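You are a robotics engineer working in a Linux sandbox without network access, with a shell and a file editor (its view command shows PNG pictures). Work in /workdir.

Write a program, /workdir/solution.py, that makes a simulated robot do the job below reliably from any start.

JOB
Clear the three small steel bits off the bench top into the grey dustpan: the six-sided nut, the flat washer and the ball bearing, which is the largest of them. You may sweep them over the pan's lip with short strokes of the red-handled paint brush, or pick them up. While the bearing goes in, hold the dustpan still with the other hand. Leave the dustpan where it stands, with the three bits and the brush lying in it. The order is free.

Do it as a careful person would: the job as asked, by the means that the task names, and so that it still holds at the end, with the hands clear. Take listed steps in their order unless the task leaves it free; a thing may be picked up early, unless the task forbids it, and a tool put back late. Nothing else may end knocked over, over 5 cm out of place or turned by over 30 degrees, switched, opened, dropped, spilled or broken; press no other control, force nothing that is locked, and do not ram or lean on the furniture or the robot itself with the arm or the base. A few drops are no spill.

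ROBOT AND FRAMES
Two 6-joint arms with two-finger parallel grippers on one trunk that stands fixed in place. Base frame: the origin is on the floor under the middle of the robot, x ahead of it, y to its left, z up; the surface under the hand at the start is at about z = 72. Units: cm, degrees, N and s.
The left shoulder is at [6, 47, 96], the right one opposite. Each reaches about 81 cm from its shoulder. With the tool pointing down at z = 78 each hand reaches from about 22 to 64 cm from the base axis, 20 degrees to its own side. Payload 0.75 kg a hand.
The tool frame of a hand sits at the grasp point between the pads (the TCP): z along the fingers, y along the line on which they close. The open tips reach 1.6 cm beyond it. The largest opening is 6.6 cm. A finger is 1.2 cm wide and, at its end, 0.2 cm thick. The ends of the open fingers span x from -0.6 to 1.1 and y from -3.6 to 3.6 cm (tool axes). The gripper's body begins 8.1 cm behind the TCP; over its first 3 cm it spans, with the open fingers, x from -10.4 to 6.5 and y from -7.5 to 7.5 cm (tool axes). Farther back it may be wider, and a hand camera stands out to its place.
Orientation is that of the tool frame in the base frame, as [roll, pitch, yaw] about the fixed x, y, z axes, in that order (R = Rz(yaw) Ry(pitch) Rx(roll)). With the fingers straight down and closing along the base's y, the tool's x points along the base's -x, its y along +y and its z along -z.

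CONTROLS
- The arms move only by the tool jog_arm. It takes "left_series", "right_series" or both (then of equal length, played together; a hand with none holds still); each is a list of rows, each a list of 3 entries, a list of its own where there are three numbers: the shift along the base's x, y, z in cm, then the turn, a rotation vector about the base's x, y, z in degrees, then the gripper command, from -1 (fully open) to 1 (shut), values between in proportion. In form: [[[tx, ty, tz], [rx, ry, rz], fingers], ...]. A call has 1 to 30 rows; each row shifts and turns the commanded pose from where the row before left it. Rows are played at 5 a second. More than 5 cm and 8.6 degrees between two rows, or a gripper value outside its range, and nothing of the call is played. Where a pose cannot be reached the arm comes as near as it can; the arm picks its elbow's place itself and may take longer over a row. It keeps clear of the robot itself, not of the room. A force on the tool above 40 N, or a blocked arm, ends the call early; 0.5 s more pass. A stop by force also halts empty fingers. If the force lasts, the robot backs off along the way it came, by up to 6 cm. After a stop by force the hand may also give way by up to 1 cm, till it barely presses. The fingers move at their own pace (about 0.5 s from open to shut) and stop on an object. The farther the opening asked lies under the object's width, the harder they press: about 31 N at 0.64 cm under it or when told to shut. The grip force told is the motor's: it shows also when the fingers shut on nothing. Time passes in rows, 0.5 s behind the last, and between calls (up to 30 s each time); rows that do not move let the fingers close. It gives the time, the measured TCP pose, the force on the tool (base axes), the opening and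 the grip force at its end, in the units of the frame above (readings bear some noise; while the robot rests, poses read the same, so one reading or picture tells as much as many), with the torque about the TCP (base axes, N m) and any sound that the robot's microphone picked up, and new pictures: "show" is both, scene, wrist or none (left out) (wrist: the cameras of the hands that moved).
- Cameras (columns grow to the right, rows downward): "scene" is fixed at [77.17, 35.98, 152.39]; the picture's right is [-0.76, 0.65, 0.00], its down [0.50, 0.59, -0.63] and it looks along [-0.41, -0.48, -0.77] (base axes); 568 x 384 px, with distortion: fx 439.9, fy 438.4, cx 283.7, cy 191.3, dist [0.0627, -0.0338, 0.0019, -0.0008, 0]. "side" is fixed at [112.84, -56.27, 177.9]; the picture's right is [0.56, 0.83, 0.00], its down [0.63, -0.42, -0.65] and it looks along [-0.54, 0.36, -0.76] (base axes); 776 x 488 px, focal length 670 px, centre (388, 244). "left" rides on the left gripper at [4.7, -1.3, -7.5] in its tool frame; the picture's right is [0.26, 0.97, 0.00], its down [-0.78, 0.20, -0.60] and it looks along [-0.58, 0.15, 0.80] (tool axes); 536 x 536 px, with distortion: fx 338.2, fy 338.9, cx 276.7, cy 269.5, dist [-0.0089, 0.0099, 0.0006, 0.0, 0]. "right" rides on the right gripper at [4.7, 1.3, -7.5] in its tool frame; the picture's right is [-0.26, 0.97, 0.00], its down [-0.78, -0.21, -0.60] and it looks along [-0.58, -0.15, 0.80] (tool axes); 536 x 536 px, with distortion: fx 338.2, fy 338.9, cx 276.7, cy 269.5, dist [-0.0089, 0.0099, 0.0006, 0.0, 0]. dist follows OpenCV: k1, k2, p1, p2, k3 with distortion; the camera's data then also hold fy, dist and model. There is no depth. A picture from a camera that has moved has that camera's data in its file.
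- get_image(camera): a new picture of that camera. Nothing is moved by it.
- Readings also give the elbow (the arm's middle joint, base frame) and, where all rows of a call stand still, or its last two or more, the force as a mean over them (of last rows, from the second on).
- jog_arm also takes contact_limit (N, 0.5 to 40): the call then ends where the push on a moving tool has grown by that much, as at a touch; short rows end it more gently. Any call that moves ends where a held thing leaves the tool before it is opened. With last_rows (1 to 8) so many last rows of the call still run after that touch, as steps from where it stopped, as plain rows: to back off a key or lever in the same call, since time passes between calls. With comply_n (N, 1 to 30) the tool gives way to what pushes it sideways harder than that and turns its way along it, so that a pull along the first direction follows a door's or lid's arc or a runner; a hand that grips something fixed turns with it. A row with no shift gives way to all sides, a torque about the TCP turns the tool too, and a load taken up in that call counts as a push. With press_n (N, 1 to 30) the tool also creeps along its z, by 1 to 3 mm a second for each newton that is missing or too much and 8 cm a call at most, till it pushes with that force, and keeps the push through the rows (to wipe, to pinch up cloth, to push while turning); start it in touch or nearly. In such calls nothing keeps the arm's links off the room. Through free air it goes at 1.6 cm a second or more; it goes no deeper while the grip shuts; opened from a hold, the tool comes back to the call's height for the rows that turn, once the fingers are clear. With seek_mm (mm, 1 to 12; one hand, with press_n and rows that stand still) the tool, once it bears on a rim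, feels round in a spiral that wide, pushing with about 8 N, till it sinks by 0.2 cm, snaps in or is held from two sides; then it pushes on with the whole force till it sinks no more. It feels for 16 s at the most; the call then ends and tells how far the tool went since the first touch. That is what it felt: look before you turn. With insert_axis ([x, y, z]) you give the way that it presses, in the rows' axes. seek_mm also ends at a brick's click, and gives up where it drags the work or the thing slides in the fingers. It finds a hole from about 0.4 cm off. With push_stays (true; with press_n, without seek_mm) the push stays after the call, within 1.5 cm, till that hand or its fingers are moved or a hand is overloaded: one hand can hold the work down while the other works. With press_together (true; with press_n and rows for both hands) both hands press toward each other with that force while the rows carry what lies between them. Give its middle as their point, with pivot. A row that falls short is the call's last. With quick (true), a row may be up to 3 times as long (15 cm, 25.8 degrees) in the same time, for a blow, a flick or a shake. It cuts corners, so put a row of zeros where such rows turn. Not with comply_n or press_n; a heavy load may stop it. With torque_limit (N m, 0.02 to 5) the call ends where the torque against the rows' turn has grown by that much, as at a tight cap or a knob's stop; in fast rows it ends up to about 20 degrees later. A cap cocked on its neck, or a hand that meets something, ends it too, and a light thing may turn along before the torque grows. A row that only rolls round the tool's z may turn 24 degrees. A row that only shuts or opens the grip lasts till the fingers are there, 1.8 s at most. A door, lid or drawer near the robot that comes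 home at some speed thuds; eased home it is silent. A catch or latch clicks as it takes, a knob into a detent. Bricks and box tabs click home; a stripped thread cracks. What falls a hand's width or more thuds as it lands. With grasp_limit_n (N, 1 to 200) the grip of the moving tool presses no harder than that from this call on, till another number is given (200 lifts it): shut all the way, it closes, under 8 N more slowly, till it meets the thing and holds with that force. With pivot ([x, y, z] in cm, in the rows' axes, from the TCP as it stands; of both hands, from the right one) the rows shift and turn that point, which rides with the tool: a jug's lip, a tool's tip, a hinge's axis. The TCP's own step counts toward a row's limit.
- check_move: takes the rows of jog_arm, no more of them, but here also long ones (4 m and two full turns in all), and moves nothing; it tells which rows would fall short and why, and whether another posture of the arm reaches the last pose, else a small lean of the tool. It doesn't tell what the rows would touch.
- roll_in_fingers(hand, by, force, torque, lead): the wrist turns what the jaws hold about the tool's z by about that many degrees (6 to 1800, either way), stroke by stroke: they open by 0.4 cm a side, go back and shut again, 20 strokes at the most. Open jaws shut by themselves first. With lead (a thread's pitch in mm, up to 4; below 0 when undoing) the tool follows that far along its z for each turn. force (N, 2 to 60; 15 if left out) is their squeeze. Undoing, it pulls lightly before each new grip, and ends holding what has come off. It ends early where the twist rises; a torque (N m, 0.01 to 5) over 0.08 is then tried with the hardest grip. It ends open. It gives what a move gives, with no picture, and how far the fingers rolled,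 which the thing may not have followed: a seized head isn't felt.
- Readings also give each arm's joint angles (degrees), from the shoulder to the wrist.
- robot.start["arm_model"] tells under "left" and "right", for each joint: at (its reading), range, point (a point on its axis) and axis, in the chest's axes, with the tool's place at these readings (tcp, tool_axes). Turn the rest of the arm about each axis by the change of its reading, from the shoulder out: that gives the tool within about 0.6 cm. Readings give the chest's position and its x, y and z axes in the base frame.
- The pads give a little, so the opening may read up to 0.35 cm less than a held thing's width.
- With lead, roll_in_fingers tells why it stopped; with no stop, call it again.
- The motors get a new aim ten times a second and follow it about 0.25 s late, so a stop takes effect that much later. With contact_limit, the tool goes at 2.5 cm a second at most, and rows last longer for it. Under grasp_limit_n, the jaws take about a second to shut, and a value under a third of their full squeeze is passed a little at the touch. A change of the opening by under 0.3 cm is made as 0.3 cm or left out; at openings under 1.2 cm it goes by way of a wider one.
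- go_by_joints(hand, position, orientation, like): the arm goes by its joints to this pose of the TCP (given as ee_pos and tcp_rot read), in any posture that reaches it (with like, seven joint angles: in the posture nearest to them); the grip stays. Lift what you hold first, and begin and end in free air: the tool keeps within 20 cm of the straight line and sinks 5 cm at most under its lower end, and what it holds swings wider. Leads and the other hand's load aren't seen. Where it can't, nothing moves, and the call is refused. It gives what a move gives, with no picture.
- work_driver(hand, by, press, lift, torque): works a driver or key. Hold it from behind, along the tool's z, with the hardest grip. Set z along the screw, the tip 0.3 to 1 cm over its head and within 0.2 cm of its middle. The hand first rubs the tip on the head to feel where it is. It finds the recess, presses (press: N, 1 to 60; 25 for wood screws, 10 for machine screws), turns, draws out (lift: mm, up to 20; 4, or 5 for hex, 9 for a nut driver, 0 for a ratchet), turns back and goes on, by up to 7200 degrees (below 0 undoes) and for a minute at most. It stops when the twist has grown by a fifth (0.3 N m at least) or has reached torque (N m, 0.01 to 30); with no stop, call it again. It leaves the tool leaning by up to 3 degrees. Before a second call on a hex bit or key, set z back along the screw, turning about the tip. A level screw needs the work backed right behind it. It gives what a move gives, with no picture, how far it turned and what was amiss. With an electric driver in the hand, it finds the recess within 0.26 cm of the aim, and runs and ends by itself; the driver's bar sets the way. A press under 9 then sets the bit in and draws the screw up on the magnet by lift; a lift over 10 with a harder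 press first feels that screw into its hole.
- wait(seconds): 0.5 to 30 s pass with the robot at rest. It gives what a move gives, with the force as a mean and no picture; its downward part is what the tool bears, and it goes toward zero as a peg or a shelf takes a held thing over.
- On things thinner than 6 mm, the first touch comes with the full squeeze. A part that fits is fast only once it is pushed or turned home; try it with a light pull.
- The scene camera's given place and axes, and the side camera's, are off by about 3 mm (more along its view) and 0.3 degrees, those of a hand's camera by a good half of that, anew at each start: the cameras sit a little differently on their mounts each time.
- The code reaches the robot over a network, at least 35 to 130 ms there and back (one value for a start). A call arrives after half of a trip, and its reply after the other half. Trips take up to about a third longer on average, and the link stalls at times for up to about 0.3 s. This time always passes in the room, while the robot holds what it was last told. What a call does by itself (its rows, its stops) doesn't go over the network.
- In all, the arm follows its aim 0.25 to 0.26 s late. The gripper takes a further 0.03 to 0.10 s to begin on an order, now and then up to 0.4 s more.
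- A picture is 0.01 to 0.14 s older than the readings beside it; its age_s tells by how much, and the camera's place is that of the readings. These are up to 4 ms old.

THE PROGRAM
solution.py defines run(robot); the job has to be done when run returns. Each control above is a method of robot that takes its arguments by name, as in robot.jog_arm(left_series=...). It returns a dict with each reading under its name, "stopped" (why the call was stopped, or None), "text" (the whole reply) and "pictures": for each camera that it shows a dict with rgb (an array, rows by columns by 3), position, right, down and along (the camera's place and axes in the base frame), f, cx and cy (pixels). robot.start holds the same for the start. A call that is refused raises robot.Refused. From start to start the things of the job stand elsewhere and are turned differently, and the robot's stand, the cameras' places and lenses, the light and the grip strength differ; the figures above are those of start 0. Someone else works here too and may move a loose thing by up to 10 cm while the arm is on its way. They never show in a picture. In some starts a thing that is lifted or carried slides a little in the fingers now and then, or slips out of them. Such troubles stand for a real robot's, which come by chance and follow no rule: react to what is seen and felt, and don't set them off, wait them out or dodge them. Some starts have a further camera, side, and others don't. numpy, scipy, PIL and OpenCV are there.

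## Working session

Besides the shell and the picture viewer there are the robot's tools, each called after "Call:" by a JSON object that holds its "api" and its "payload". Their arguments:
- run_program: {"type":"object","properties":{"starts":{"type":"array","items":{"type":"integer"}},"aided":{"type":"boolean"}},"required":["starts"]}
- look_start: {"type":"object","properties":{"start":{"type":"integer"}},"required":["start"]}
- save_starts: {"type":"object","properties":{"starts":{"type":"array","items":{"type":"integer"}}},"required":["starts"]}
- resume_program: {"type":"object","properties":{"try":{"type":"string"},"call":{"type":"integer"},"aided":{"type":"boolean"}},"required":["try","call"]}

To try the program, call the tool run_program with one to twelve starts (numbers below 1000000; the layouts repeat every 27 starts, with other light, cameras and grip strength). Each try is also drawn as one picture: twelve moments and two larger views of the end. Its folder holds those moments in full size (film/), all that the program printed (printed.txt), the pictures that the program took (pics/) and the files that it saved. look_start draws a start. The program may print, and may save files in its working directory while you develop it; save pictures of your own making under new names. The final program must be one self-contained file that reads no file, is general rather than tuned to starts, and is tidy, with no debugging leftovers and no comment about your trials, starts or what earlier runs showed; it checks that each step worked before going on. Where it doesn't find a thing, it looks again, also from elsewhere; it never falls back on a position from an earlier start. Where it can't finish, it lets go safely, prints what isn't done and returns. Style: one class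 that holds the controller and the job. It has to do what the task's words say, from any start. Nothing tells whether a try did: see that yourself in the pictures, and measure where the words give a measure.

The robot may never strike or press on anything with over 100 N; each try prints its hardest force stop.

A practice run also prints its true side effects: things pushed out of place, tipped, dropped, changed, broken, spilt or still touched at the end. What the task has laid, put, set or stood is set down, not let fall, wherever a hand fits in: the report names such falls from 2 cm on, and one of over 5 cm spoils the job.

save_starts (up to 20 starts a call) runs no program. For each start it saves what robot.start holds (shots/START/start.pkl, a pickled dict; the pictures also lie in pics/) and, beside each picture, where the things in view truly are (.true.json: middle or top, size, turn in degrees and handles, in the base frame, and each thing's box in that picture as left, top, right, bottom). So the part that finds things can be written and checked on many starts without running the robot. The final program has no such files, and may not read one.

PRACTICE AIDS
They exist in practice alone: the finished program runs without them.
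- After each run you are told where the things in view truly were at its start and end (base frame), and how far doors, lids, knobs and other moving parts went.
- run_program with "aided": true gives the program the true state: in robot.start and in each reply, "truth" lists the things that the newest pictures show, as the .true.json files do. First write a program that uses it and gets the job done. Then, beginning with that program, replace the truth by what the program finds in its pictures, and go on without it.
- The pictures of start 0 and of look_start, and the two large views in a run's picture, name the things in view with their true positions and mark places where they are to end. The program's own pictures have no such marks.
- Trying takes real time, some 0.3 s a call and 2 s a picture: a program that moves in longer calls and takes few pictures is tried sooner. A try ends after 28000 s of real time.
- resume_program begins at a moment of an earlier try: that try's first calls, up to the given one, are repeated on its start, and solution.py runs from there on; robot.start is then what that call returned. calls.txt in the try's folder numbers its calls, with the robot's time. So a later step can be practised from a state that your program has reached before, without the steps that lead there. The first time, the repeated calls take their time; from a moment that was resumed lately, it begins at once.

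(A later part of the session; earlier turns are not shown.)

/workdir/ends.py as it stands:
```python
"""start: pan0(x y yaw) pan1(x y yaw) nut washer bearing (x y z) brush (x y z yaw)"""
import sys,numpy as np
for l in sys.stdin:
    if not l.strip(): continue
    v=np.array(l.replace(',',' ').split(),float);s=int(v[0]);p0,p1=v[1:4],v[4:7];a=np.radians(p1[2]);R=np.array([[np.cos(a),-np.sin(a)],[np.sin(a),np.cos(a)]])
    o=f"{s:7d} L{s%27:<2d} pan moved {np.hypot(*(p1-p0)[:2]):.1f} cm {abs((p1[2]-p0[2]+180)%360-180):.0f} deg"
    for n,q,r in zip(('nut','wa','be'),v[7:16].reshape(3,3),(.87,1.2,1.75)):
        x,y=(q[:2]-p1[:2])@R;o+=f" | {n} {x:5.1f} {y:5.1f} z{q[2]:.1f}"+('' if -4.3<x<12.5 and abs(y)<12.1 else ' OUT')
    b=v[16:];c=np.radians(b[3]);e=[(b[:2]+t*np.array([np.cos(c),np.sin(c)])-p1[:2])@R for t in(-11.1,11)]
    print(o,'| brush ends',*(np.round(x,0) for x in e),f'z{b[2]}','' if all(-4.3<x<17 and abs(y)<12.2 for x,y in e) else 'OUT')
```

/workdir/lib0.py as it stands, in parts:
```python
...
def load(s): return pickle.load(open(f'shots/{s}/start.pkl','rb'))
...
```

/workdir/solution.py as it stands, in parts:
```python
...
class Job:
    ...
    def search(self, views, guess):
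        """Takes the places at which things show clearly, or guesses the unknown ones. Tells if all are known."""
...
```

```bash
cd /workdir; python3 ends.py <<'EOF'
498738 38.5 -0.8 -169 38.4 -1.0 -169 39.2 -1.6 72.7 29.1 -0.4 72.5 29.0 5.9 73.0 33.8 -1.8 73.2 -108
53367 36.2 -3.6 -4 36.2 -3.6 -3 37.0 -4.0 72.7 40.0 5.4 72.5 37.4 1.1 72.9 41.1 -4.9 73.2 57
664336 36.9 4.5 27 36.8 4.8 27 46.7 6.7 72.8 36.6 5.2 72.5 35.1 10.8 72.9 41.8 7.0 73.2 87
531722 53.0 6.4 169 53.1 6.9 169 49.9 12.0 72.8 44.5 9.3 72.5 46.7 15.2 73.0 48.7 6.8 73.2 -139
312623 45.6 4.7 11 45.6 4.9 10 47.3 6.2 72.8 49.8 10.4 72.5 47.5 12.1 72.9 53.1 6.6 73.2 -79
361131 51.6 1.8 12 51.9 2.1 12 51.9 12.1 72.8 51.7 8.2 72.5 55.4 10.7 72.9 57.2 1.5 73.2 64
737564 36.1 -3.3 79 36.1 -3.1 80 35.9 7.5 72.8 40.6 -1.5 72.5 31.0 6.1 73.0 39.9 3.1 73.3 -155
706994 44.7 9.6 -21 44.8 9.6 -21 53.7 14.7 72.8 51.7 17.5 72.5 48.1 14.5 72.9 50.4 7.9 73.2 -141
783223 42.3 -3.9 19 42.6 -3.7 18 43.6 -1.0 72.8 41.6 1.4 72.5 42.6 5.2 72.9 47.7 -3.1 73.2 79
EOF
ls runs/032_start312623/pics | grep png | tr '\n' ' '; grep -v "jog_arm$\|get_image$" runs/032_start783223/calls.txt runs/032_start312623/calls.txt | head -20
```

```text
 498738 L21 pan moved 0.2 cm 0 deg | nut  -0.7   0.7 z72.7 | wa   9.0  -2.4 z72.5 | be   7.9  -8.6 z73.0 | brush ends [ -1. -10.] [10. 10.] z73.2 
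  53367 L15 pan moved 0.0 cm 1 deg | nut   0.8  -0.4 z72.7 | wa   3.3   9.2 z72.5 | be   1.0   4.8 z72.9 | brush ends [ -1. -11.] [10.  8.] z73.2 
 664336 L1  pan moved 0.3 cm 0 deg | nut   9.7  -2.8 z72.8 | wa   0.0   0.4 z72.5 | be   1.2   6.1 z72.9 | brush ends [ -0. -10.] [11.  9.] z73.2 
 531722 L11 pan moved 0.5 cm 0 deg | nut   4.1  -4.4 z72.8 | wa   8.9  -0.7 z72.5 | be   7.9  -6.9 z73.0 | brush ends [-3. -8.] [11. 10.] z73.2 
 312623 L17 pan moved 0.2 cm 1 deg | nut   1.9   1.0 z72.8 | wa   5.1   4.7 z72.5 | be   3.1   6.8 z72.9 | brush ends [ 7. 11.] [  8. -11.] z73.2 
 361131 L6  pan moved 0.4 cm 0 deg | nut   2.1   9.8 z72.8 | wa   1.1   6.0 z72.5 | be   5.2   7.7 z72.9 | brush ends [ -2. -10.] [12.  7.] z73.2 
 737564 L5  pan moved 0.2 cm 1 deg | nut  10.4   2.0 z72.8 | wa   2.4  -4.2 z72.5 | be   8.2   6.6 z73.0 | brush ends [ 13. -12.] [0. 6.] z73.3 
 706994 L26 pan moved 0.1 cm 0 deg | nut   6.5   8.0 z72.8 | wa   3.6   9.8 z72.5 | be   1.3   5.8 z72.9 | brush ends [11. 10.] [ 0. -9.] z73.2 
 783223 L7  pan moved 0.4 cm 1 deg | nut   1.8   2.3 z72.8 | wa   0.6   5.2 z72.5 | be   2.8   8.5 z72.9 | brush ends [ -0. -11.] [10.  9.] z73.2 
000_left.png 000_right.png 000_scene.png 000_side.png 004_left.png 008_right.png 010_scene.png 011_side.png 012_left.png 013_right.png 016_right.png 017_scene.png 018_side.png 024_left.png 027_left.png 041_left.png 046_left.png 047_scene.png 048_side.png 064_left.png 065_scene.png 066_side.png 073_right.png 080_right.png 087_right.png 091_right.png 110_right.png 114_right.png 118_right.png 130_right.png 134_right.png 149_right.png 150_scene.png 151_side.png 157_left.png 160_left.png 171_left.png 176_left.png 178_left.png 183_left.png 193_left.png 201_left.png 202_scene.png 203_side.png 219_left.png 220_scene.png 221_side.png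 224_left.png 227_left.png 239_left.png 247_left.png 249_scene.png 250_side.png 251_left.png 252_right.png 254_left.png 257_left.png 269_left.png 273_left.png 274_scene.png 275_side.png 289_left.png 290_scene.png 291_side.png 293_scene.png 294_side.png 295_left.png 296_right.png 
```

View /workdir/runs/032_start312623/film.png

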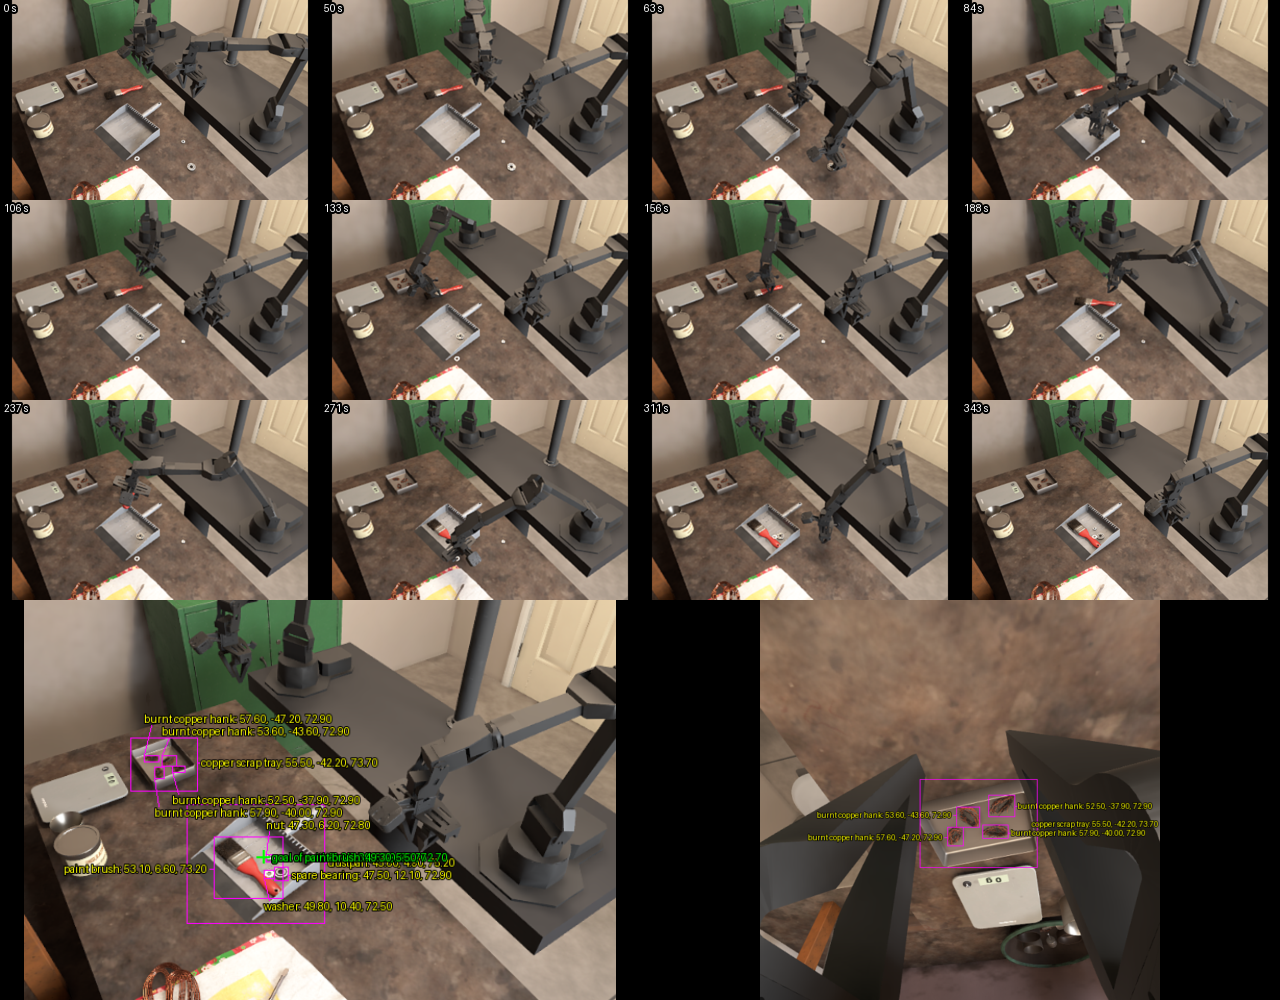

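Call:
{"api": "run_program", "payload": {"starts": [249868,548453,23244,68692,246294,74275,79820,396282,731101]}}

```text
start 249868: the program ran to its end; ended at 300 s after 224 calls; force stops 0; side effects: none; picture: runs/033_start249868/film.png
truly, at the start (base frame, cm): nut middle [38.6, 36.2, 72.4], turned -102.0 degrees; dustpan middle [51.2, 6.9, 75.2], turned 7.0 degrees; washer middle [35.1, 26.3, 72.1], turned 76.0 degrees; spare bearing middle [29.6, 31.0, 72.5], turned -20.0 degrees; paint brush middle [55.3, -19.1, 72.8], turned -179.0 degrees; taped screwdriver middle [70.6, 53.2, 72.9], turned 21.0 degrees
truly, at the end (base frame, cm): nut middle [52.4, 16.5, 72.8], turned 173.0 degrees; dustpan middle [51.2, 6.9, 75.2], turned 7.0 degrees; washer middle [54.5, 8.1, 72.5], turned -90.0 degrees; spare bearing middle [51.1, 11.8, 72.9], turned -31.0 degrees; paint brush middle [58.5, 7.7, 73.2], turned -83.0 degrees; burnt copper hank middle [52.5, -34.1, 72.9], turned -55.0 degrees; burnt copper hank middle [53.6, -39.8, 72.9], turned -160.0 degrees; copper scrap tray middle [55.5, -38.4, 73.7], turned -88.0 degrees; burnt copper hank middle [57.6, -43.4, 72.9], turned -32.0 degrees; burnt copper hank middle [57.9, -36.2, 72.9], turned -102.0 degrees; taped screwdriver middle [70.6, 53.2, 72.9], turned 21.0 degrees; kitchen scale tare button middle [70.4, -44.4, 73.9], slid to -0.0 (shut 0.0, open 0.2)
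truly, parts that move: parts drawer slides from 0 (shut) to 320 (open) mm: 0 at the start, 0 to 0 on the way, 0 at the end; kitchen scale tare button slides from 0 (shut) to 2 (open) mm: -0 at the start, -0 to -0 on the way, -0 at the end; pliers handle turns from 0 (shut) to 32 (open) degrees: -0 at the start, -0 to -0 on the way, -0 at the end
The bits and the brush lie in the dustpan.

start 548453: the program ran to its end; ended at 299 s after 222 calls; force stops 0; side effects: none; picture: runs/033_start548453/film.png
truly, at the start (base frame, cm): nut middle [48.8, 27.3, 72.4], turned -100.0 degrees; dustpan middle [48.3, -7.6, 75.2], turned 24.0 degrees; washer middle [52.7, 24.5, 72.1], turned -77.0 degrees; spare bearing middle [47.4, 18.1, 72.5], turned -116.0 degrees; paint brush middle [50.3, -31.7, 72.8], turned -175.0 degrees
truly, at the end (base frame, cm): nut middle [49.2, -7.2, 72.7], turned 142.0 degrees; dustpan middle [48.1, -7.1, 75.2], turned 23.0 degrees; washer middle [47.2, -3.2, 72.5], turned -112.0 degrees; spare bearing middle [48.0, 1.9, 72.9], turned -138.0 degrees; paint brush middle [53.4, -6.1, 73.2], turned 83.0 degrees; burnt copper hank middle [57.5, -44.0, 72.9], turned -55.0 degrees; burnt copper hank middle [58.6, -49.7, 72.9], turned -160.0 degrees; copper scrap tray middle [60.5, -48.3, 73.7], turned -88.0 degrees; burnt copper hank middle [62.9, -46.1, 72.9], turned -102.0 degrees; burnt copper hank middle [62.6, -53.3, 72.9], turned -32.0 degrees
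truly, parts that move: parts drawer slides from 0 (shut) to 320 (open) mm: 0 at the start, 0 to 0 on the way, 0 at the end; tape drawer slides from 0 (shut) to 320 (open) mm: 0 at the start, 0 to 0 on the way, 0 at the end; tool drawer slides from 0 (shut) to 320 (open) mm: 0 at the start, 0 to 0 on the way, 0 at the end; pliers handle turns from 0 (shut) to 32 (open) degrees: -0 at the start, -0 to -0 on the way, -0 at the end; kitchen scale tare button slides from 0 (shut) to 2 (open) mm: -0 at the start, -0 to -0 on the way, -0 at the end
The bits and the brush lie in the dustpan.

start 23244: the program ran to its end; ended at 281 s after 225 calls; force stops 0; side effects: none; picture: runs/033_start23244/film.png
truly, at the start (base frame, cm): nut middle [39.1, 24.2, 72.4], turned 164.0 degrees; dustpan middle [38.6, -4.1, 75.2], turned -162.0 degrees; washer middle [44.8, 17.2, 72.1], turned -157.0 degrees; spare bearing middle [32.7, 27.5, 72.5], turned -177.0 degrees; paint brush middle [43.3, -26.0, 72.8], turned 0.0 degrees; burnt copper hank middle [43.8, -44.7, 72.9], turned -55.0 degrees
truly, at the end (base frame, cm): nut middle [33.0, -0.2, 72.8], turned 178.0 degrees; dustpan middle [38.7, -4.3, 75.2], turned -163.0 degrees; washer middle [28.9, -3.7, 72.5], turned 118.0 degrees; spare bearing middle [28.9, 1.4, 73.0], turned 133.0 degrees; paint brush middle [34.7, -5.7, 73.2], turned -102.0 degrees; burnt copper hank middle [43.8, -44.7, 72.9], turned -55.0 degrees; burnt copper hank middle [44.9, -50.4, 72.9], turned -160.0 degrees; copper scrap tray middle [46.8, -49.0, 73.7], turned -88.0 degrees; burnt copper hank middle [49.2, -46.8, 72.9], turned -102.0 degrees; burnt copper hank middle [48.9, -54.0, 72.9], turned -32.0 degrees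; kitchen scale tare button middle [61.7, -55.0, 73.9], slid to -0.0 (shut 0.0, open 0.2); taped screwdriver middle [70.6, 53.2, 72.9], turned 21.0 degrees
truly, parts that move: kitchen scale tare button slides from 0 (shut) to 2 (open) mm: -0 at the start, -0 to -0 on the way, -0 at the end; pliers handle turns from 0 (shut) to 32 (open) degrees: -0 at the start, -0 to -0 on the way, -0 at the end
Setback: the left hand's move ended early (stopped in row 5 (left hand): the held thing left the tool; the commanded pose is now the measured one).
Setback: the left hand's move ended early (stopped in row 4 (left hand): the held thing left the tool; the commanded pose is now the measured one).
The bits and the brush lie in the dustpan.

start 68692: the program ran to its end; ended at 254 s after 195 calls; force stops 0; side effects: none; picture: runs/033_start68692/film.png
truly, at the start (base frame, cm): nut middle [29.0, 11.6, 72.4], turned 36.0 degrees; dustpan middle [40.3, -7.5, 75.2], turned 6.0 degrees; washer middle [51.5, 21.6, 72.1], turned 88.0 degrees; spare bearing middle [32.9, 24.5, 72.5], turned 69.0 degrees; paint brush middle [56.3, -36.5, 72.8], turned 165.0 degrees
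truly, at the end (base frame, cm): nut middle [49.2, -13.3, 72.8], turned 28.0 degrees; dustpan middle [40.7, -7.5, 75.2], turned 6.0 degrees; washer middle [39.6, -1.4, 72.5], turned -57.0 degrees; spare bearing middle [43.1, 0.9, 72.9], turned -145.0 degrees; paint brush middle [46.0, -8.1, 73.2], turned 66.0 degrees; burnt copper hank middle [53.9, -49.7, 72.9], turned -55.0 degrees; burnt copper hank middle [55.0, -55.4, 72.9], turned -160.0 degrees; copper scrap tray middle [56.9, -54.0, 73.7], turned -88.0 degrees; burnt copper hank middle [59.3, -51.8, 72.9], turned -102.0 degrees; burnt copper hank middle [59.0, -59.0, 72.9], turned -32.0 degrees; tool drawer middle [46.0, 54.9, 58.6], slid to 0.0 (shut 0.0, open 32.0)
truly, parts that move: parts drawer slides from 0 (shut) to 320 (open) mm: 0 at the start, 0 to 0 on the way, 0 at the end; tool drawer slides from 0 (shut) to 320 (open) mm: 0 at the start, 0 to 0 on the way, 0 at the end; tape drawer slides from 0 (shut) to 320 (open) mm: 0 at the start, 0 to 0 on the way, 0 at the end; kitchen scale tare button slides from 0 (shut) to 2 (open) mm: -0 at the start, -0 to -0 on the way, -0 at the end
The bits and the brush lie in the dustpan.

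start 246294: the program ran to its end; ended at 321 s after 249 calls; force stops 0; side effects: none; picture: runs/033_start246294/film.png
truly, at the start (base frame, cm): nut middle [53.6, 11.4, 72.4], turned 135.0 degrees; dustpan middle [51.1, -13.4, 75.2], turned -172.0 degrees; washer middle [61.5, 9.1, 72.1], turned -93.0 degrees; spare bearing middle [46.3, 13.4, 72.5], turned -131.0 degrees; paint brush middle [54.0, -34.3, 72.8], turned -171.0 degrees; tape drawer middle [46.0, 10.6, 58.6], slid to 0.0 (shut 0.0, open 32.0)
truly, at the end (base frame, cm): nut middle [39.6, -5.1, 72.8], turned 90.0 degrees; dustpan middle [51.1, -12.9, 75.2], turned -172.0 degrees; washer middle [50.5, -19.1, 72.5], turned 60.0 degrees; spare bearing middle [41.2, -8.0, 73.0], turned -93.0 degrees; paint brush middle [46.5, -13.9, 73.2], turned -112.0 degrees; burnt copper hank middle [57.5, -53.3, 72.9], turned -55.0 degrees; burnt copper hank middle [58.6, -59.0, 72.9], turned -160.0 degrees; copper scrap tray middle [60.5, -57.6, 73.7], turned -88.0 degrees; burnt copper hank middle [62.9, -55.4, 72.9], turned -102.0 degrees; tool drawer middle [46.0, 54.9, 58.6], slid to 0.0 (shut 0.0, open 32.0)
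truly, parts that move: tape drawer slides from 0 (shut) to 320 (open) mm: 0 at the start, 0 to 0 on the way, 0 at the end; parts drawer slides from 0 (shut) to 320 (open) mm: 0 at the start, 0 to 0 on the way, 0 at the end; tool drawer slides from 0 (shut) to 320 (open) mm: 0 at the start, 0 to 0 on the way, 0 at the end; kitchen scale tare button slides from 0 (shut) to 2 (open) mm: -0 at the start, -0 to -0 on the way, -0 at the end; pliers handle turns from 0 (shut) to 32 (open) degrees: -0 at the start, -0 to -0 on the way, -0 at the end
The bits and the brush lie in the dustpan.

start 74275: the program ran to its end; ended at 301 s after 197 calls; force stops 0; side effects: none; picture: runs/033_start74275/film.png
truly, at the start (base frame, cm): nut middle [52.7, 15.2, 72.4], turned -122.0 degrees; dustpan middle [40.6, -7.2, 75.2], turned 14.0 degrees; washer middle [51.1, 19.8, 72.1], turned 156.0 degrees; spare bearing middle [40.5, 23.0, 72.5], turned -14.0 degrees; paint brush middle [45.4, -31.5, 72.8], turned -172.0 degrees
truly, at the end (base frame, cm): nut middle [41.8, -5.6, 72.8], turned 155.0 degrees; dustpan middle [40.7, -7.0, 75.2], turned 14.0 degrees; washer middle [40.8, -2.0, 72.5], turned -28.0 degrees; spare bearing middle [42.2, 1.1, 72.9], turned -51.0 degrees; paint brush middle [46.1, -6.4, 73.2], turned 74.0 degrees; burnt copper hank middle [52.5, -44.7, 72.9], turned -55.0 degrees; burnt copper hank middle [53.6, -50.4, 72.9], turned -160.0 degrees; copper scrap tray middle [55.5, -49.0, 73.7], turned -88.0 degrees; burnt copper hank middle [57.9, -46.8, 72.9], turned -102.0 degrees; burnt copper hank middle [57.6, -54.0, 72.9], turned -32.0 degrees; taped screwdriver middle [70.6, 48.2, 72.9], turned 21.0 degrees
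truly, parts that move: parts drawer slides from 0 (shut) to 320 (open) mm: 0 at the start, 0 to 0 on the way, 0 at the end; tool drawer slides from 0 (shut) to 320 (open) mm: 0 at the start, 0 to 0 on the way, 0 at the end; pliers handle turns from 0 (shut) to 32 (open) degrees: -0 at the start, -0 to -0 on the way, -0 at the end; kitchen scale tare button slides from 0 (shut) to 2 (open) mm: -0 at the start, -0 to -0 on the way, -0 at the end
Setback: the washer isn't under the hand any more.
The bits and the brush lie in the dustpan.

start 79820: the program ran to its end; ended at 298 s after 221 calls; force stops 0; side effects: none; picture: runs/033_start79820/film.png
truly, at the start (base frame, cm): nut middle [44.8, 27.8, 72.4], turned 1.0 degrees; dustpan middle [51.1, 11.5, 75.2], turned -5.0 degrees; washer middle [52.8, 39.6, 72.1], turned 34.0 degrees; spare bearing middle [42.5, 34.6, 72.5], turned -19.0 degrees; paint brush middle [43.7, -11.6, 72.8], turned 176.0 degrees; tape drawer middle [46.0, 15.6, 58.6], slid to 0.0 (shut 0.0, open 32.0)
truly, at the end (base frame, cm): nut middle [52.3, 4.9, 72.7], turned -124.0 degrees; dustpan middle [51.5, 11.5, 75.2], turned -5.0 degrees; washer middle [52.9, 9.8, 72.5], turned -85.0 degrees; spare bearing middle [52.6, 16.2, 72.9], turned -4.0 degrees; paint brush middle [59.4, 11.0, 73.2], turned -86.0 degrees; burnt copper hank middle [57.5, -30.8, 72.9], turned -55.0 degrees; burnt copper hank middle [58.6, -36.5, 72.9], turned -160.0 degrees; copper scrap tray middle [60.5, -35.1, 73.7], turned -88.0 degrees; burnt copper hank middle [62.6, -40.1, 72.9], turned -32.0 degrees; burnt copper hank middle [62.9, -32.9, 72.9], turned -102.0 degrees
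truly, parts that move: tape drawer slides from 0 (shut) to 320 (open) mm: 0 at the start, 0 to 0 on the way, 0 at the end; parts drawer slides from 0 (shut) to 320 (open) mm: 0 at the start, 0 to 0 on the way, 0 at the end; tool drawer slides from 0 (shut) to 320 (open) mm: 0 at the start, 0 to 0 on the way, 0 at the end; pliers handle turns from 0 (shut) to 32 (open) degrees: -0 at the start, -0 to -0 on the way, -0 at the end; kitchen scale tare button slides from 0 (shut) to 2 (open) mm: -0 at the start, -0 to -0 on the way, -0 at the end
The bits and the brush lie in the dustpan.

start 396282: the program ran to its end; ended at 341 s after 222 calls; force stops 0; side effects: none; picture: runs/033_start396282/film.png
truly, at the start (base frame, cm): nut middle [33.7, 26.5, 72.4], turned 118.0 degrees; dustpan middle [40.4, 3.5, 75.2], turned 17.0 degrees; washer middle [61.6, 30.8, 72.1], turned -18.0 degrees; spare bearing middle [30.8, 35.8, 72.5], turned -168.0 degrees; paint brush middle [63.9, -21.0, 72.8], turned -16.0 degrees
truly, at the end (base frame, cm): nut middle [41.4, 3.3, 72.7], turned -26.0 degrees; dustpan middle [40.3, 3.6, 75.2], turned 16.0 degrees; washer middle [41.4, 12.6, 72.5], turned 128.0 degrees; spare bearing middle [40.2, 8.6, 72.9], turned -131.0 degrees; paint brush middle [46.6, 5.4, 73.2], turned 75.0 degrees; burnt copper hank middle [52.5, -34.1, 72.9], turned -55.0 degrees; burnt copper hank middle [53.6, -39.8, 72.9], turned -160.0 degrees; copper scrap tray middle [55.5, -38.4, 73.7], turned -88.0 degrees; burnt copper hank middle [57.6, -43.4, 72.9], turned -32.0 degrees; burnt copper hank middle [57.9, -36.2, 72.9], turned -102.0 degrees
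truly, parts that move: parts drawer slides from 0 (shut) to 320 (open) mm: 0 at the start, 0 to 0 on the way, 0 at the end; kitchen scale tare button slides from 0 (shut) to 2 (open) mm: -0 at the start, -0 to -0 on the way, -0 at the end; pliers handle turns from 0 (shut) to 32 (open) degrees: -0 at the start, -0 to -0 on the way, -0 at the end
Setback: the nut isn't under the hand any more.
The bits and the brush lie in the dustpan.

start 731101: the program ran to its end; ended at 291 s after 224 calls; force stops 0; side effects: none; picture: runs/033_start731101/film.png
truly, at the start (base frame, cm): nut middle [47.3, 25.4, 72.4], turned -142.0 degrees; dustpan middle [44.1, -1.7, 75.2], turned -81.0 degrees; washer middle [46.6, 29.2, 72.1], turned -45.0 degrees; spare bearing middle [37.5, 22.4, 72.5], turned -113.0 degrees; paint brush middle [52.0, -27.5, 72.8], turned 0.0 degrees; taped screwdriver middle [70.6, 48.2, 72.9], turned 21.0 degrees
truly, at the end (base frame, cm): nut middle [40.8, -6.7, 72.8], turned -44.0 degrees; dustpan middle [44.4, -1.8, 75.2], turned -82.0 degrees; washer middle [39.0, -3.8, 72.5], turned 113.0 degrees; spare bearing middle [36.4, -6.6, 72.9], turned -74.0 degrees; paint brush middle [44.7, -8.7, 73.2], turned 37.0 degrees; burnt copper hank middle [52.5, -46.2, 72.9], turned -55.0 degrees; burnt copper hank middle [53.6, -51.9, 72.9], turned -160.0 degrees; copper scrap tray middle [55.5, -50.5, 73.7], turned -88.0 degrees; burnt copper hank middle [57.9, -48.3, 72.9], turned -102.0 degrees; burnt copper hank middle [57.6, -55.5, 72.9], turned -32.0 degrees; taped screwdriver middle [70.6, 48.2, 72.9], turned 21.0 degrees
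truly, parts that move: parts drawer slides from 0 (shut) to 320 (open) mm: 0 at the start, 0 to 0 on the way, 0 at the end; pliers handle turns from 0 (shut) to 32 (open) degrees: -0 at the start, -0 to -0 on the way, -0 at the end; tape drawer slides from 0 (shut) to 320 (open) mm: 0 at the start, 0 to 0 on the way, 0 at the end; kitchen scale tare button slides from 0 (shut) to 2 (open) mm: -0 at the start, -0 to -0 on the way, -0 at the end
The bits and the brush lie in the dustpan.
```

```bash
cd /workdir; python3 ends.py <<'EOF'
249868 51.2 6.9 7 51.2 6.9 7 52.4 16.5 72.8 54.5 8.1 72.5 51.1 11.8 72.9 58.5 7.7 73.2 -83
548453 48.3 -7.6 24 48.1 -7.1 23 49.2 -7.2 72.7 47.2 -3.2 72.5 48.0 1.9 72.9 53.4 -6.1 73.2 83
23244 38.6 -4.1 -162 38.7 -4.3 -163 33.0 -0.2 72.8 28.9 -3.7 72.5 28.9 1.4 73.0 34.7 -5.7 73.2 -102
68692 40.3 -7.5 6 40.7 -7.5 6 49.2 -13.3 72.8 39.6 -1.4 72.5 43.1 0.9 72.9 46.0 -8.1 73.2 66
246294 51.1 -13.4 -172 51.1 -12.9 -172 39.6 -5.1 72.8 50.5 -19.1 72.5 41.2 -8.0 73.0 46.5 -13.9 73.2 -112
74275 40.6 -7.2 14 40.7 -7.0 14 41.8 -5.6 72.8 40.8 -2.0 72.5 42.2 1.1 72.9 46.1 -6.4 73.2 74
79820 51.1 11.5 -5 51.5 11.5 -5 52.3 4.9 72.7 52.9 9.8 72.5 52.6 16.2 72.9 59.4 11.0 73.2 -86
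396282 40.4 3.5 17 40.3 3.6 16 41.4 3.3 72.7 41.4 12.6 72.5 40.2 8.6 72.9 46.6 5.4 73.2 75
731101 44.1 -1.7 -81 44.4 -1.8 -82 40.8 -6.7 72.8 39.0 -3.8 72.5 36.4 -6.6 72.9 44.7 -8.7 73.2 37
EOF
cat > t_held.py <<'EOF'
import glob,json,cv2,numpy as np,re
P={249868:(51,7),548453:(48,-8),23244:(39,-4),68692:(40,-8),246294:(51,-13),74275:(41,-7),79820:(51,12),396282:(40,4),731101:(44,-2),
498738:(38,-1),53367:(36,-4),664336:(37,5),531722:(53,6),312623:(46,5),361131:(52,2),737564:(36,-3),706994:(45,10),783223:(42,-4),
258214:(54,8),746994:(56,1),77963:(40,3),725077:(47,-5),423322:(60,12),354827:(37,-6),511389:(46,0),32256:(44,-2),103244:(42,4)}
out=[]
for d in sorted(glob.glob('runs/03[123]_start*')):
    s=int(d.split('start')[1]);fs=sorted(glob.glob(d+'/pics/*.png'));cam=[re.search(r'_(\w+)\.png',f.split('/')[-1])[1] for f in fs]
    # hand picture followed by fixed pictures = a look at the pan; the hold is one such look, the bearing's two come from the other hand
    looks=[(i,cam[i-1]) for i in range(5,len(fs)-2) if cam[i]=='scene' and not(cam[i+2]=='left' and i+3<len(fs) and cam[i+3]=='right' and int(fs[i+3].split('/')[-1][:3])==int(fs[i].split('/')[-1][:3])+3)]
    k=next(k for k in range(2,len(looks)) if looks[k][1]==looks[k-1][1]!=looks[k-2][1])
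    f=fs[looks[k][0]];j=json.load(open(f[:-3]+'json'));im=cv2.imread(f)
    q=np.array([j['right'],j['down'],j['along']])@(np.r_[P[s],77]-j['position']);u,v=q[:2]/q[2]*j['f']+[j['cx'],j['cy']];h=int(24*j['f']/q[2])
    c=cv2.resize(cv2.getRectSubPix(im,(2*h,2*h),(u,v)),(270,270),interpolation=cv2.INTER_CUBIC)
    cv2.putText(c,f"{s} {f.split('/')[-1][:3]}",(3,14),0,.5,(0,255,255),1);out.append(c)
out.append(out[0]*0)
cv2.imwrite('v/x.png',np.vstack([np.hstack(out[i:i+7]) for i in range(0,28,7)]))
EOF
python3 t_held.py; md5sum solution.py runs/033_start731101/solution.py
```

```text
 249868 L10 pan moved 0.0 cm 0 deg | nut   2.4   9.4 z72.8 | wa   3.4   0.8 z72.5 | be   0.5   4.9 z72.9 | brush ends [ 7. 11.] [  7. -11.] z73.2 
 548453 L2  pan moved 0.5 cm 1 deg | nut   1.0  -0.5 z72.7 | wa   0.7   3.9 z72.5 | be   3.4   8.3 z72.9 | brush ends [ -0. -11.] [11.  8.] z73.2 
  23244 L24 pan moved 0.2 cm 1 deg | nut   4.3  -5.6 z72.8 | wa   9.2  -3.4 z72.5 | be   7.7  -8.3 z73.0 | brush ends [ -1. -10.] [10. 10.] z73.2 
  68692 L4  pan moved 0.4 cm 0 deg | nut   7.8  -6.7 z72.8 | wa  -0.5   6.2 z72.5 | be   3.3   8.1 z72.9 | brush ends [ -0. -11.] [11.  8.] z73.2 
 246294 L0  pan moved 0.5 cm 0 deg | nut  10.3  -9.3 z72.8 | wa   1.5   6.1 z72.5 | be   9.1  -6.2 z73.0 | brush ends [-1. -9.] [10. 10.] z73.2 
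  74275 L25 pan moved 0.2 cm 0 deg | nut   1.4   1.1 z72.8 | wa   1.3   4.8 z72.5 | be   3.4   7.5 z72.9 | brush ends [ -0. -10.] [11.  9.] z73.2 
  79820 L8  pan moved 0.4 cm 0 deg | nut   1.4  -6.5 z72.7 | wa   1.5  -1.6 z72.5 | be   0.7   4.8 z72.9 | brush ends [ 6. 11.] [ 10. -11.] z73.2 
 396282 L3  pan moved 0.1 cm 1 deg | nut   1.0  -0.6 z72.7 | wa   3.5   8.3 z72.5 | be   1.3   4.8 z72.9 | brush ends [  1. -10.] [12.  9.] z73.2 
 731101 L22 pan moved 0.3 cm 1 deg | nut   4.4  -4.2 z72.8 | wa   1.2  -5.6 z72.5 | be   3.6  -8.6 z72.9 | brush ends [ 12. -10.] [2. 9.] z73.2 
964bc0a544bb20d18c836063e3f749c6  solution.py
964bc0a544bb20d18c836063e3f749c6  runs/033_start731101/solution.py
```

View /workdir/v/x.png

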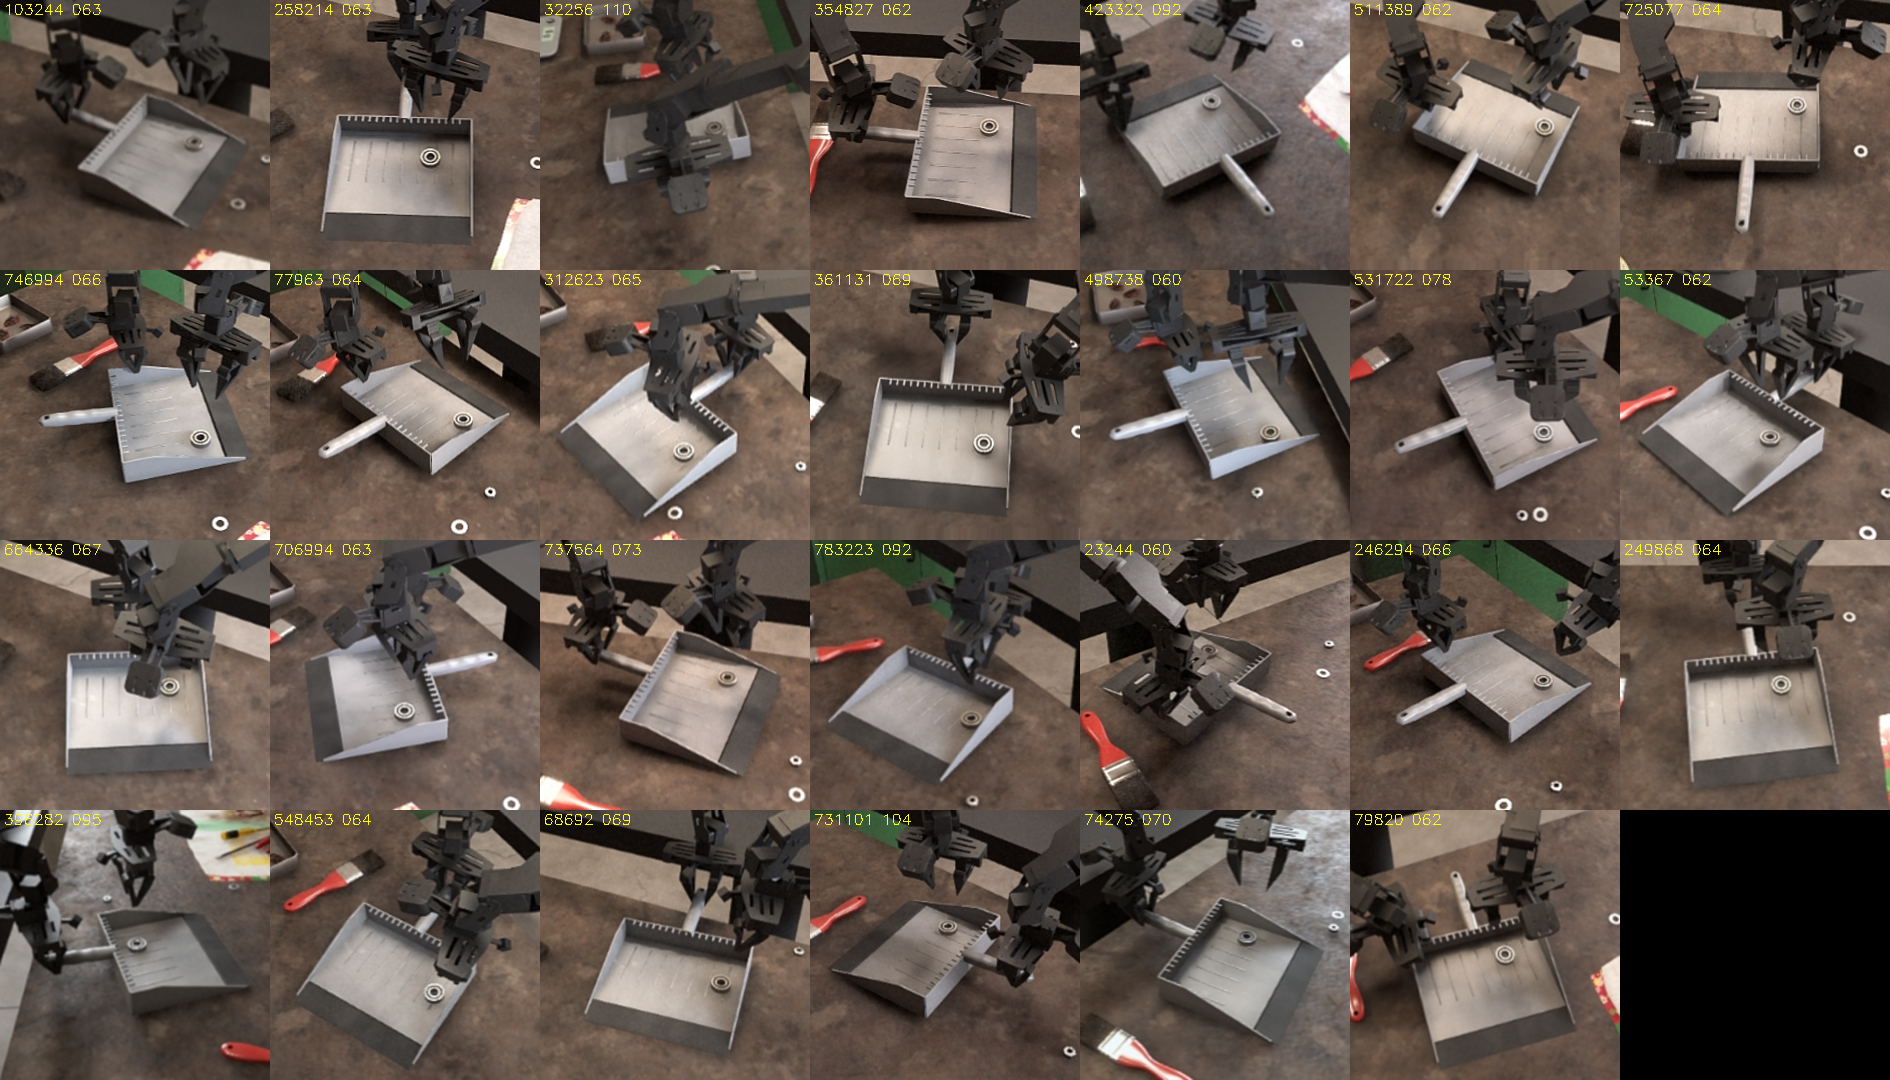

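```bash
cd /workdir && cmp solution.py final_v4.py && grep -n "#" solution.py | grep -v -- "-----" | cut -c1-150; grep -n -E "^(class|import|from) " solution.py; cat runs/03[123]_start*/printed.txt | sed 's/row [0-9]*/row N/' | cut -c1-125 | sort | uniq -c
```

```text
18:# The map of the bench top, on which pictures are compared.
22:# The gripper, in tool axes: the middle of the fingertips' end and of their grip, and the largest opening.
26:# The dustpan, in its own axes: x runs from the handle to the lip, heights count from the bench.
31:# The brush, in its own axes: x runs from the handle's end to the bristles.
36:# The bits: outer radius, radius of the hole, height.
469:    # Round a bit there are no further rings, and steel has little colour.
500:# For waist, shoulder, elbow and the three wrist joints: their range, and half of what they stick by.
506:# About how hard the tool presses, in N, for each cm that its aim lies beyond what it touches.
509:# The straighter the elbow, the larger the force that the joints' friction reads as, till it stops the arm.
552:# Balls (x, y, z, radius) in tool axes that fill the gripper's body: rail, camera, housing and wrist.
614:    # Leaning is awkward, and more so toward the camera, which then sees the bench at a flat angle.
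651:# The middle and the radius of the part of the bench at which both hands can work.
654:# Where the left hand looks from (x, y, yaw in degrees); the right hand mirrors it.
658:# The match that a thing needs where it is expected, and the match that it needs anywhere else.
821:            # Till the joints have broken loose, their friction feels like a touch.
973:            # The picture's edge may cut off much of the handle, so a fit where it is expected counts for more.
980:                # On the dustpan's floor their shadows make the bits look alike.
984:            # Steel stands out less against the dustpan's grey floor than against the bench.
1060:            # The brush leaves free the corner that is nearest for the hand beside the bits.
1202:            # Only for the flat washer the fingertips have to bear on the bench while they shut.
6:from types import SimpleNamespace
8:import cv2
9:import numpy as np
10:from scipy.optimize import least_squares
11:from scipy.spatial import cKDTree
12:from scipy.spatial.transform import Rotation
663:class Job:
      1 Setback: the brush isn't under the hand any more.
      1 Setback: the left hand's move ended early (stopped in row N (left hand): the force on the tool passed its limit at 40 N (the 
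      5 Setback: the left hand's move ended early (stopped in row N (left hand): the held thing left the tool; the commanded pose is 
      3 Setback: the nut isn't under the hand any more.
      1 Setback: the nut isn't where it was seen.
      1 Setback: the right hand doesn't get to its place.
      2 Setback: the right hand's move ended early (out of reach).
      1 Setback: the right hand's move ended early (stopped in row N (right hand): the held thing left the tool; the commanded pose i
      3 Setback: the washer isn't under the hand any more.
     27 The bits and the brush lie in the dustpan.
```

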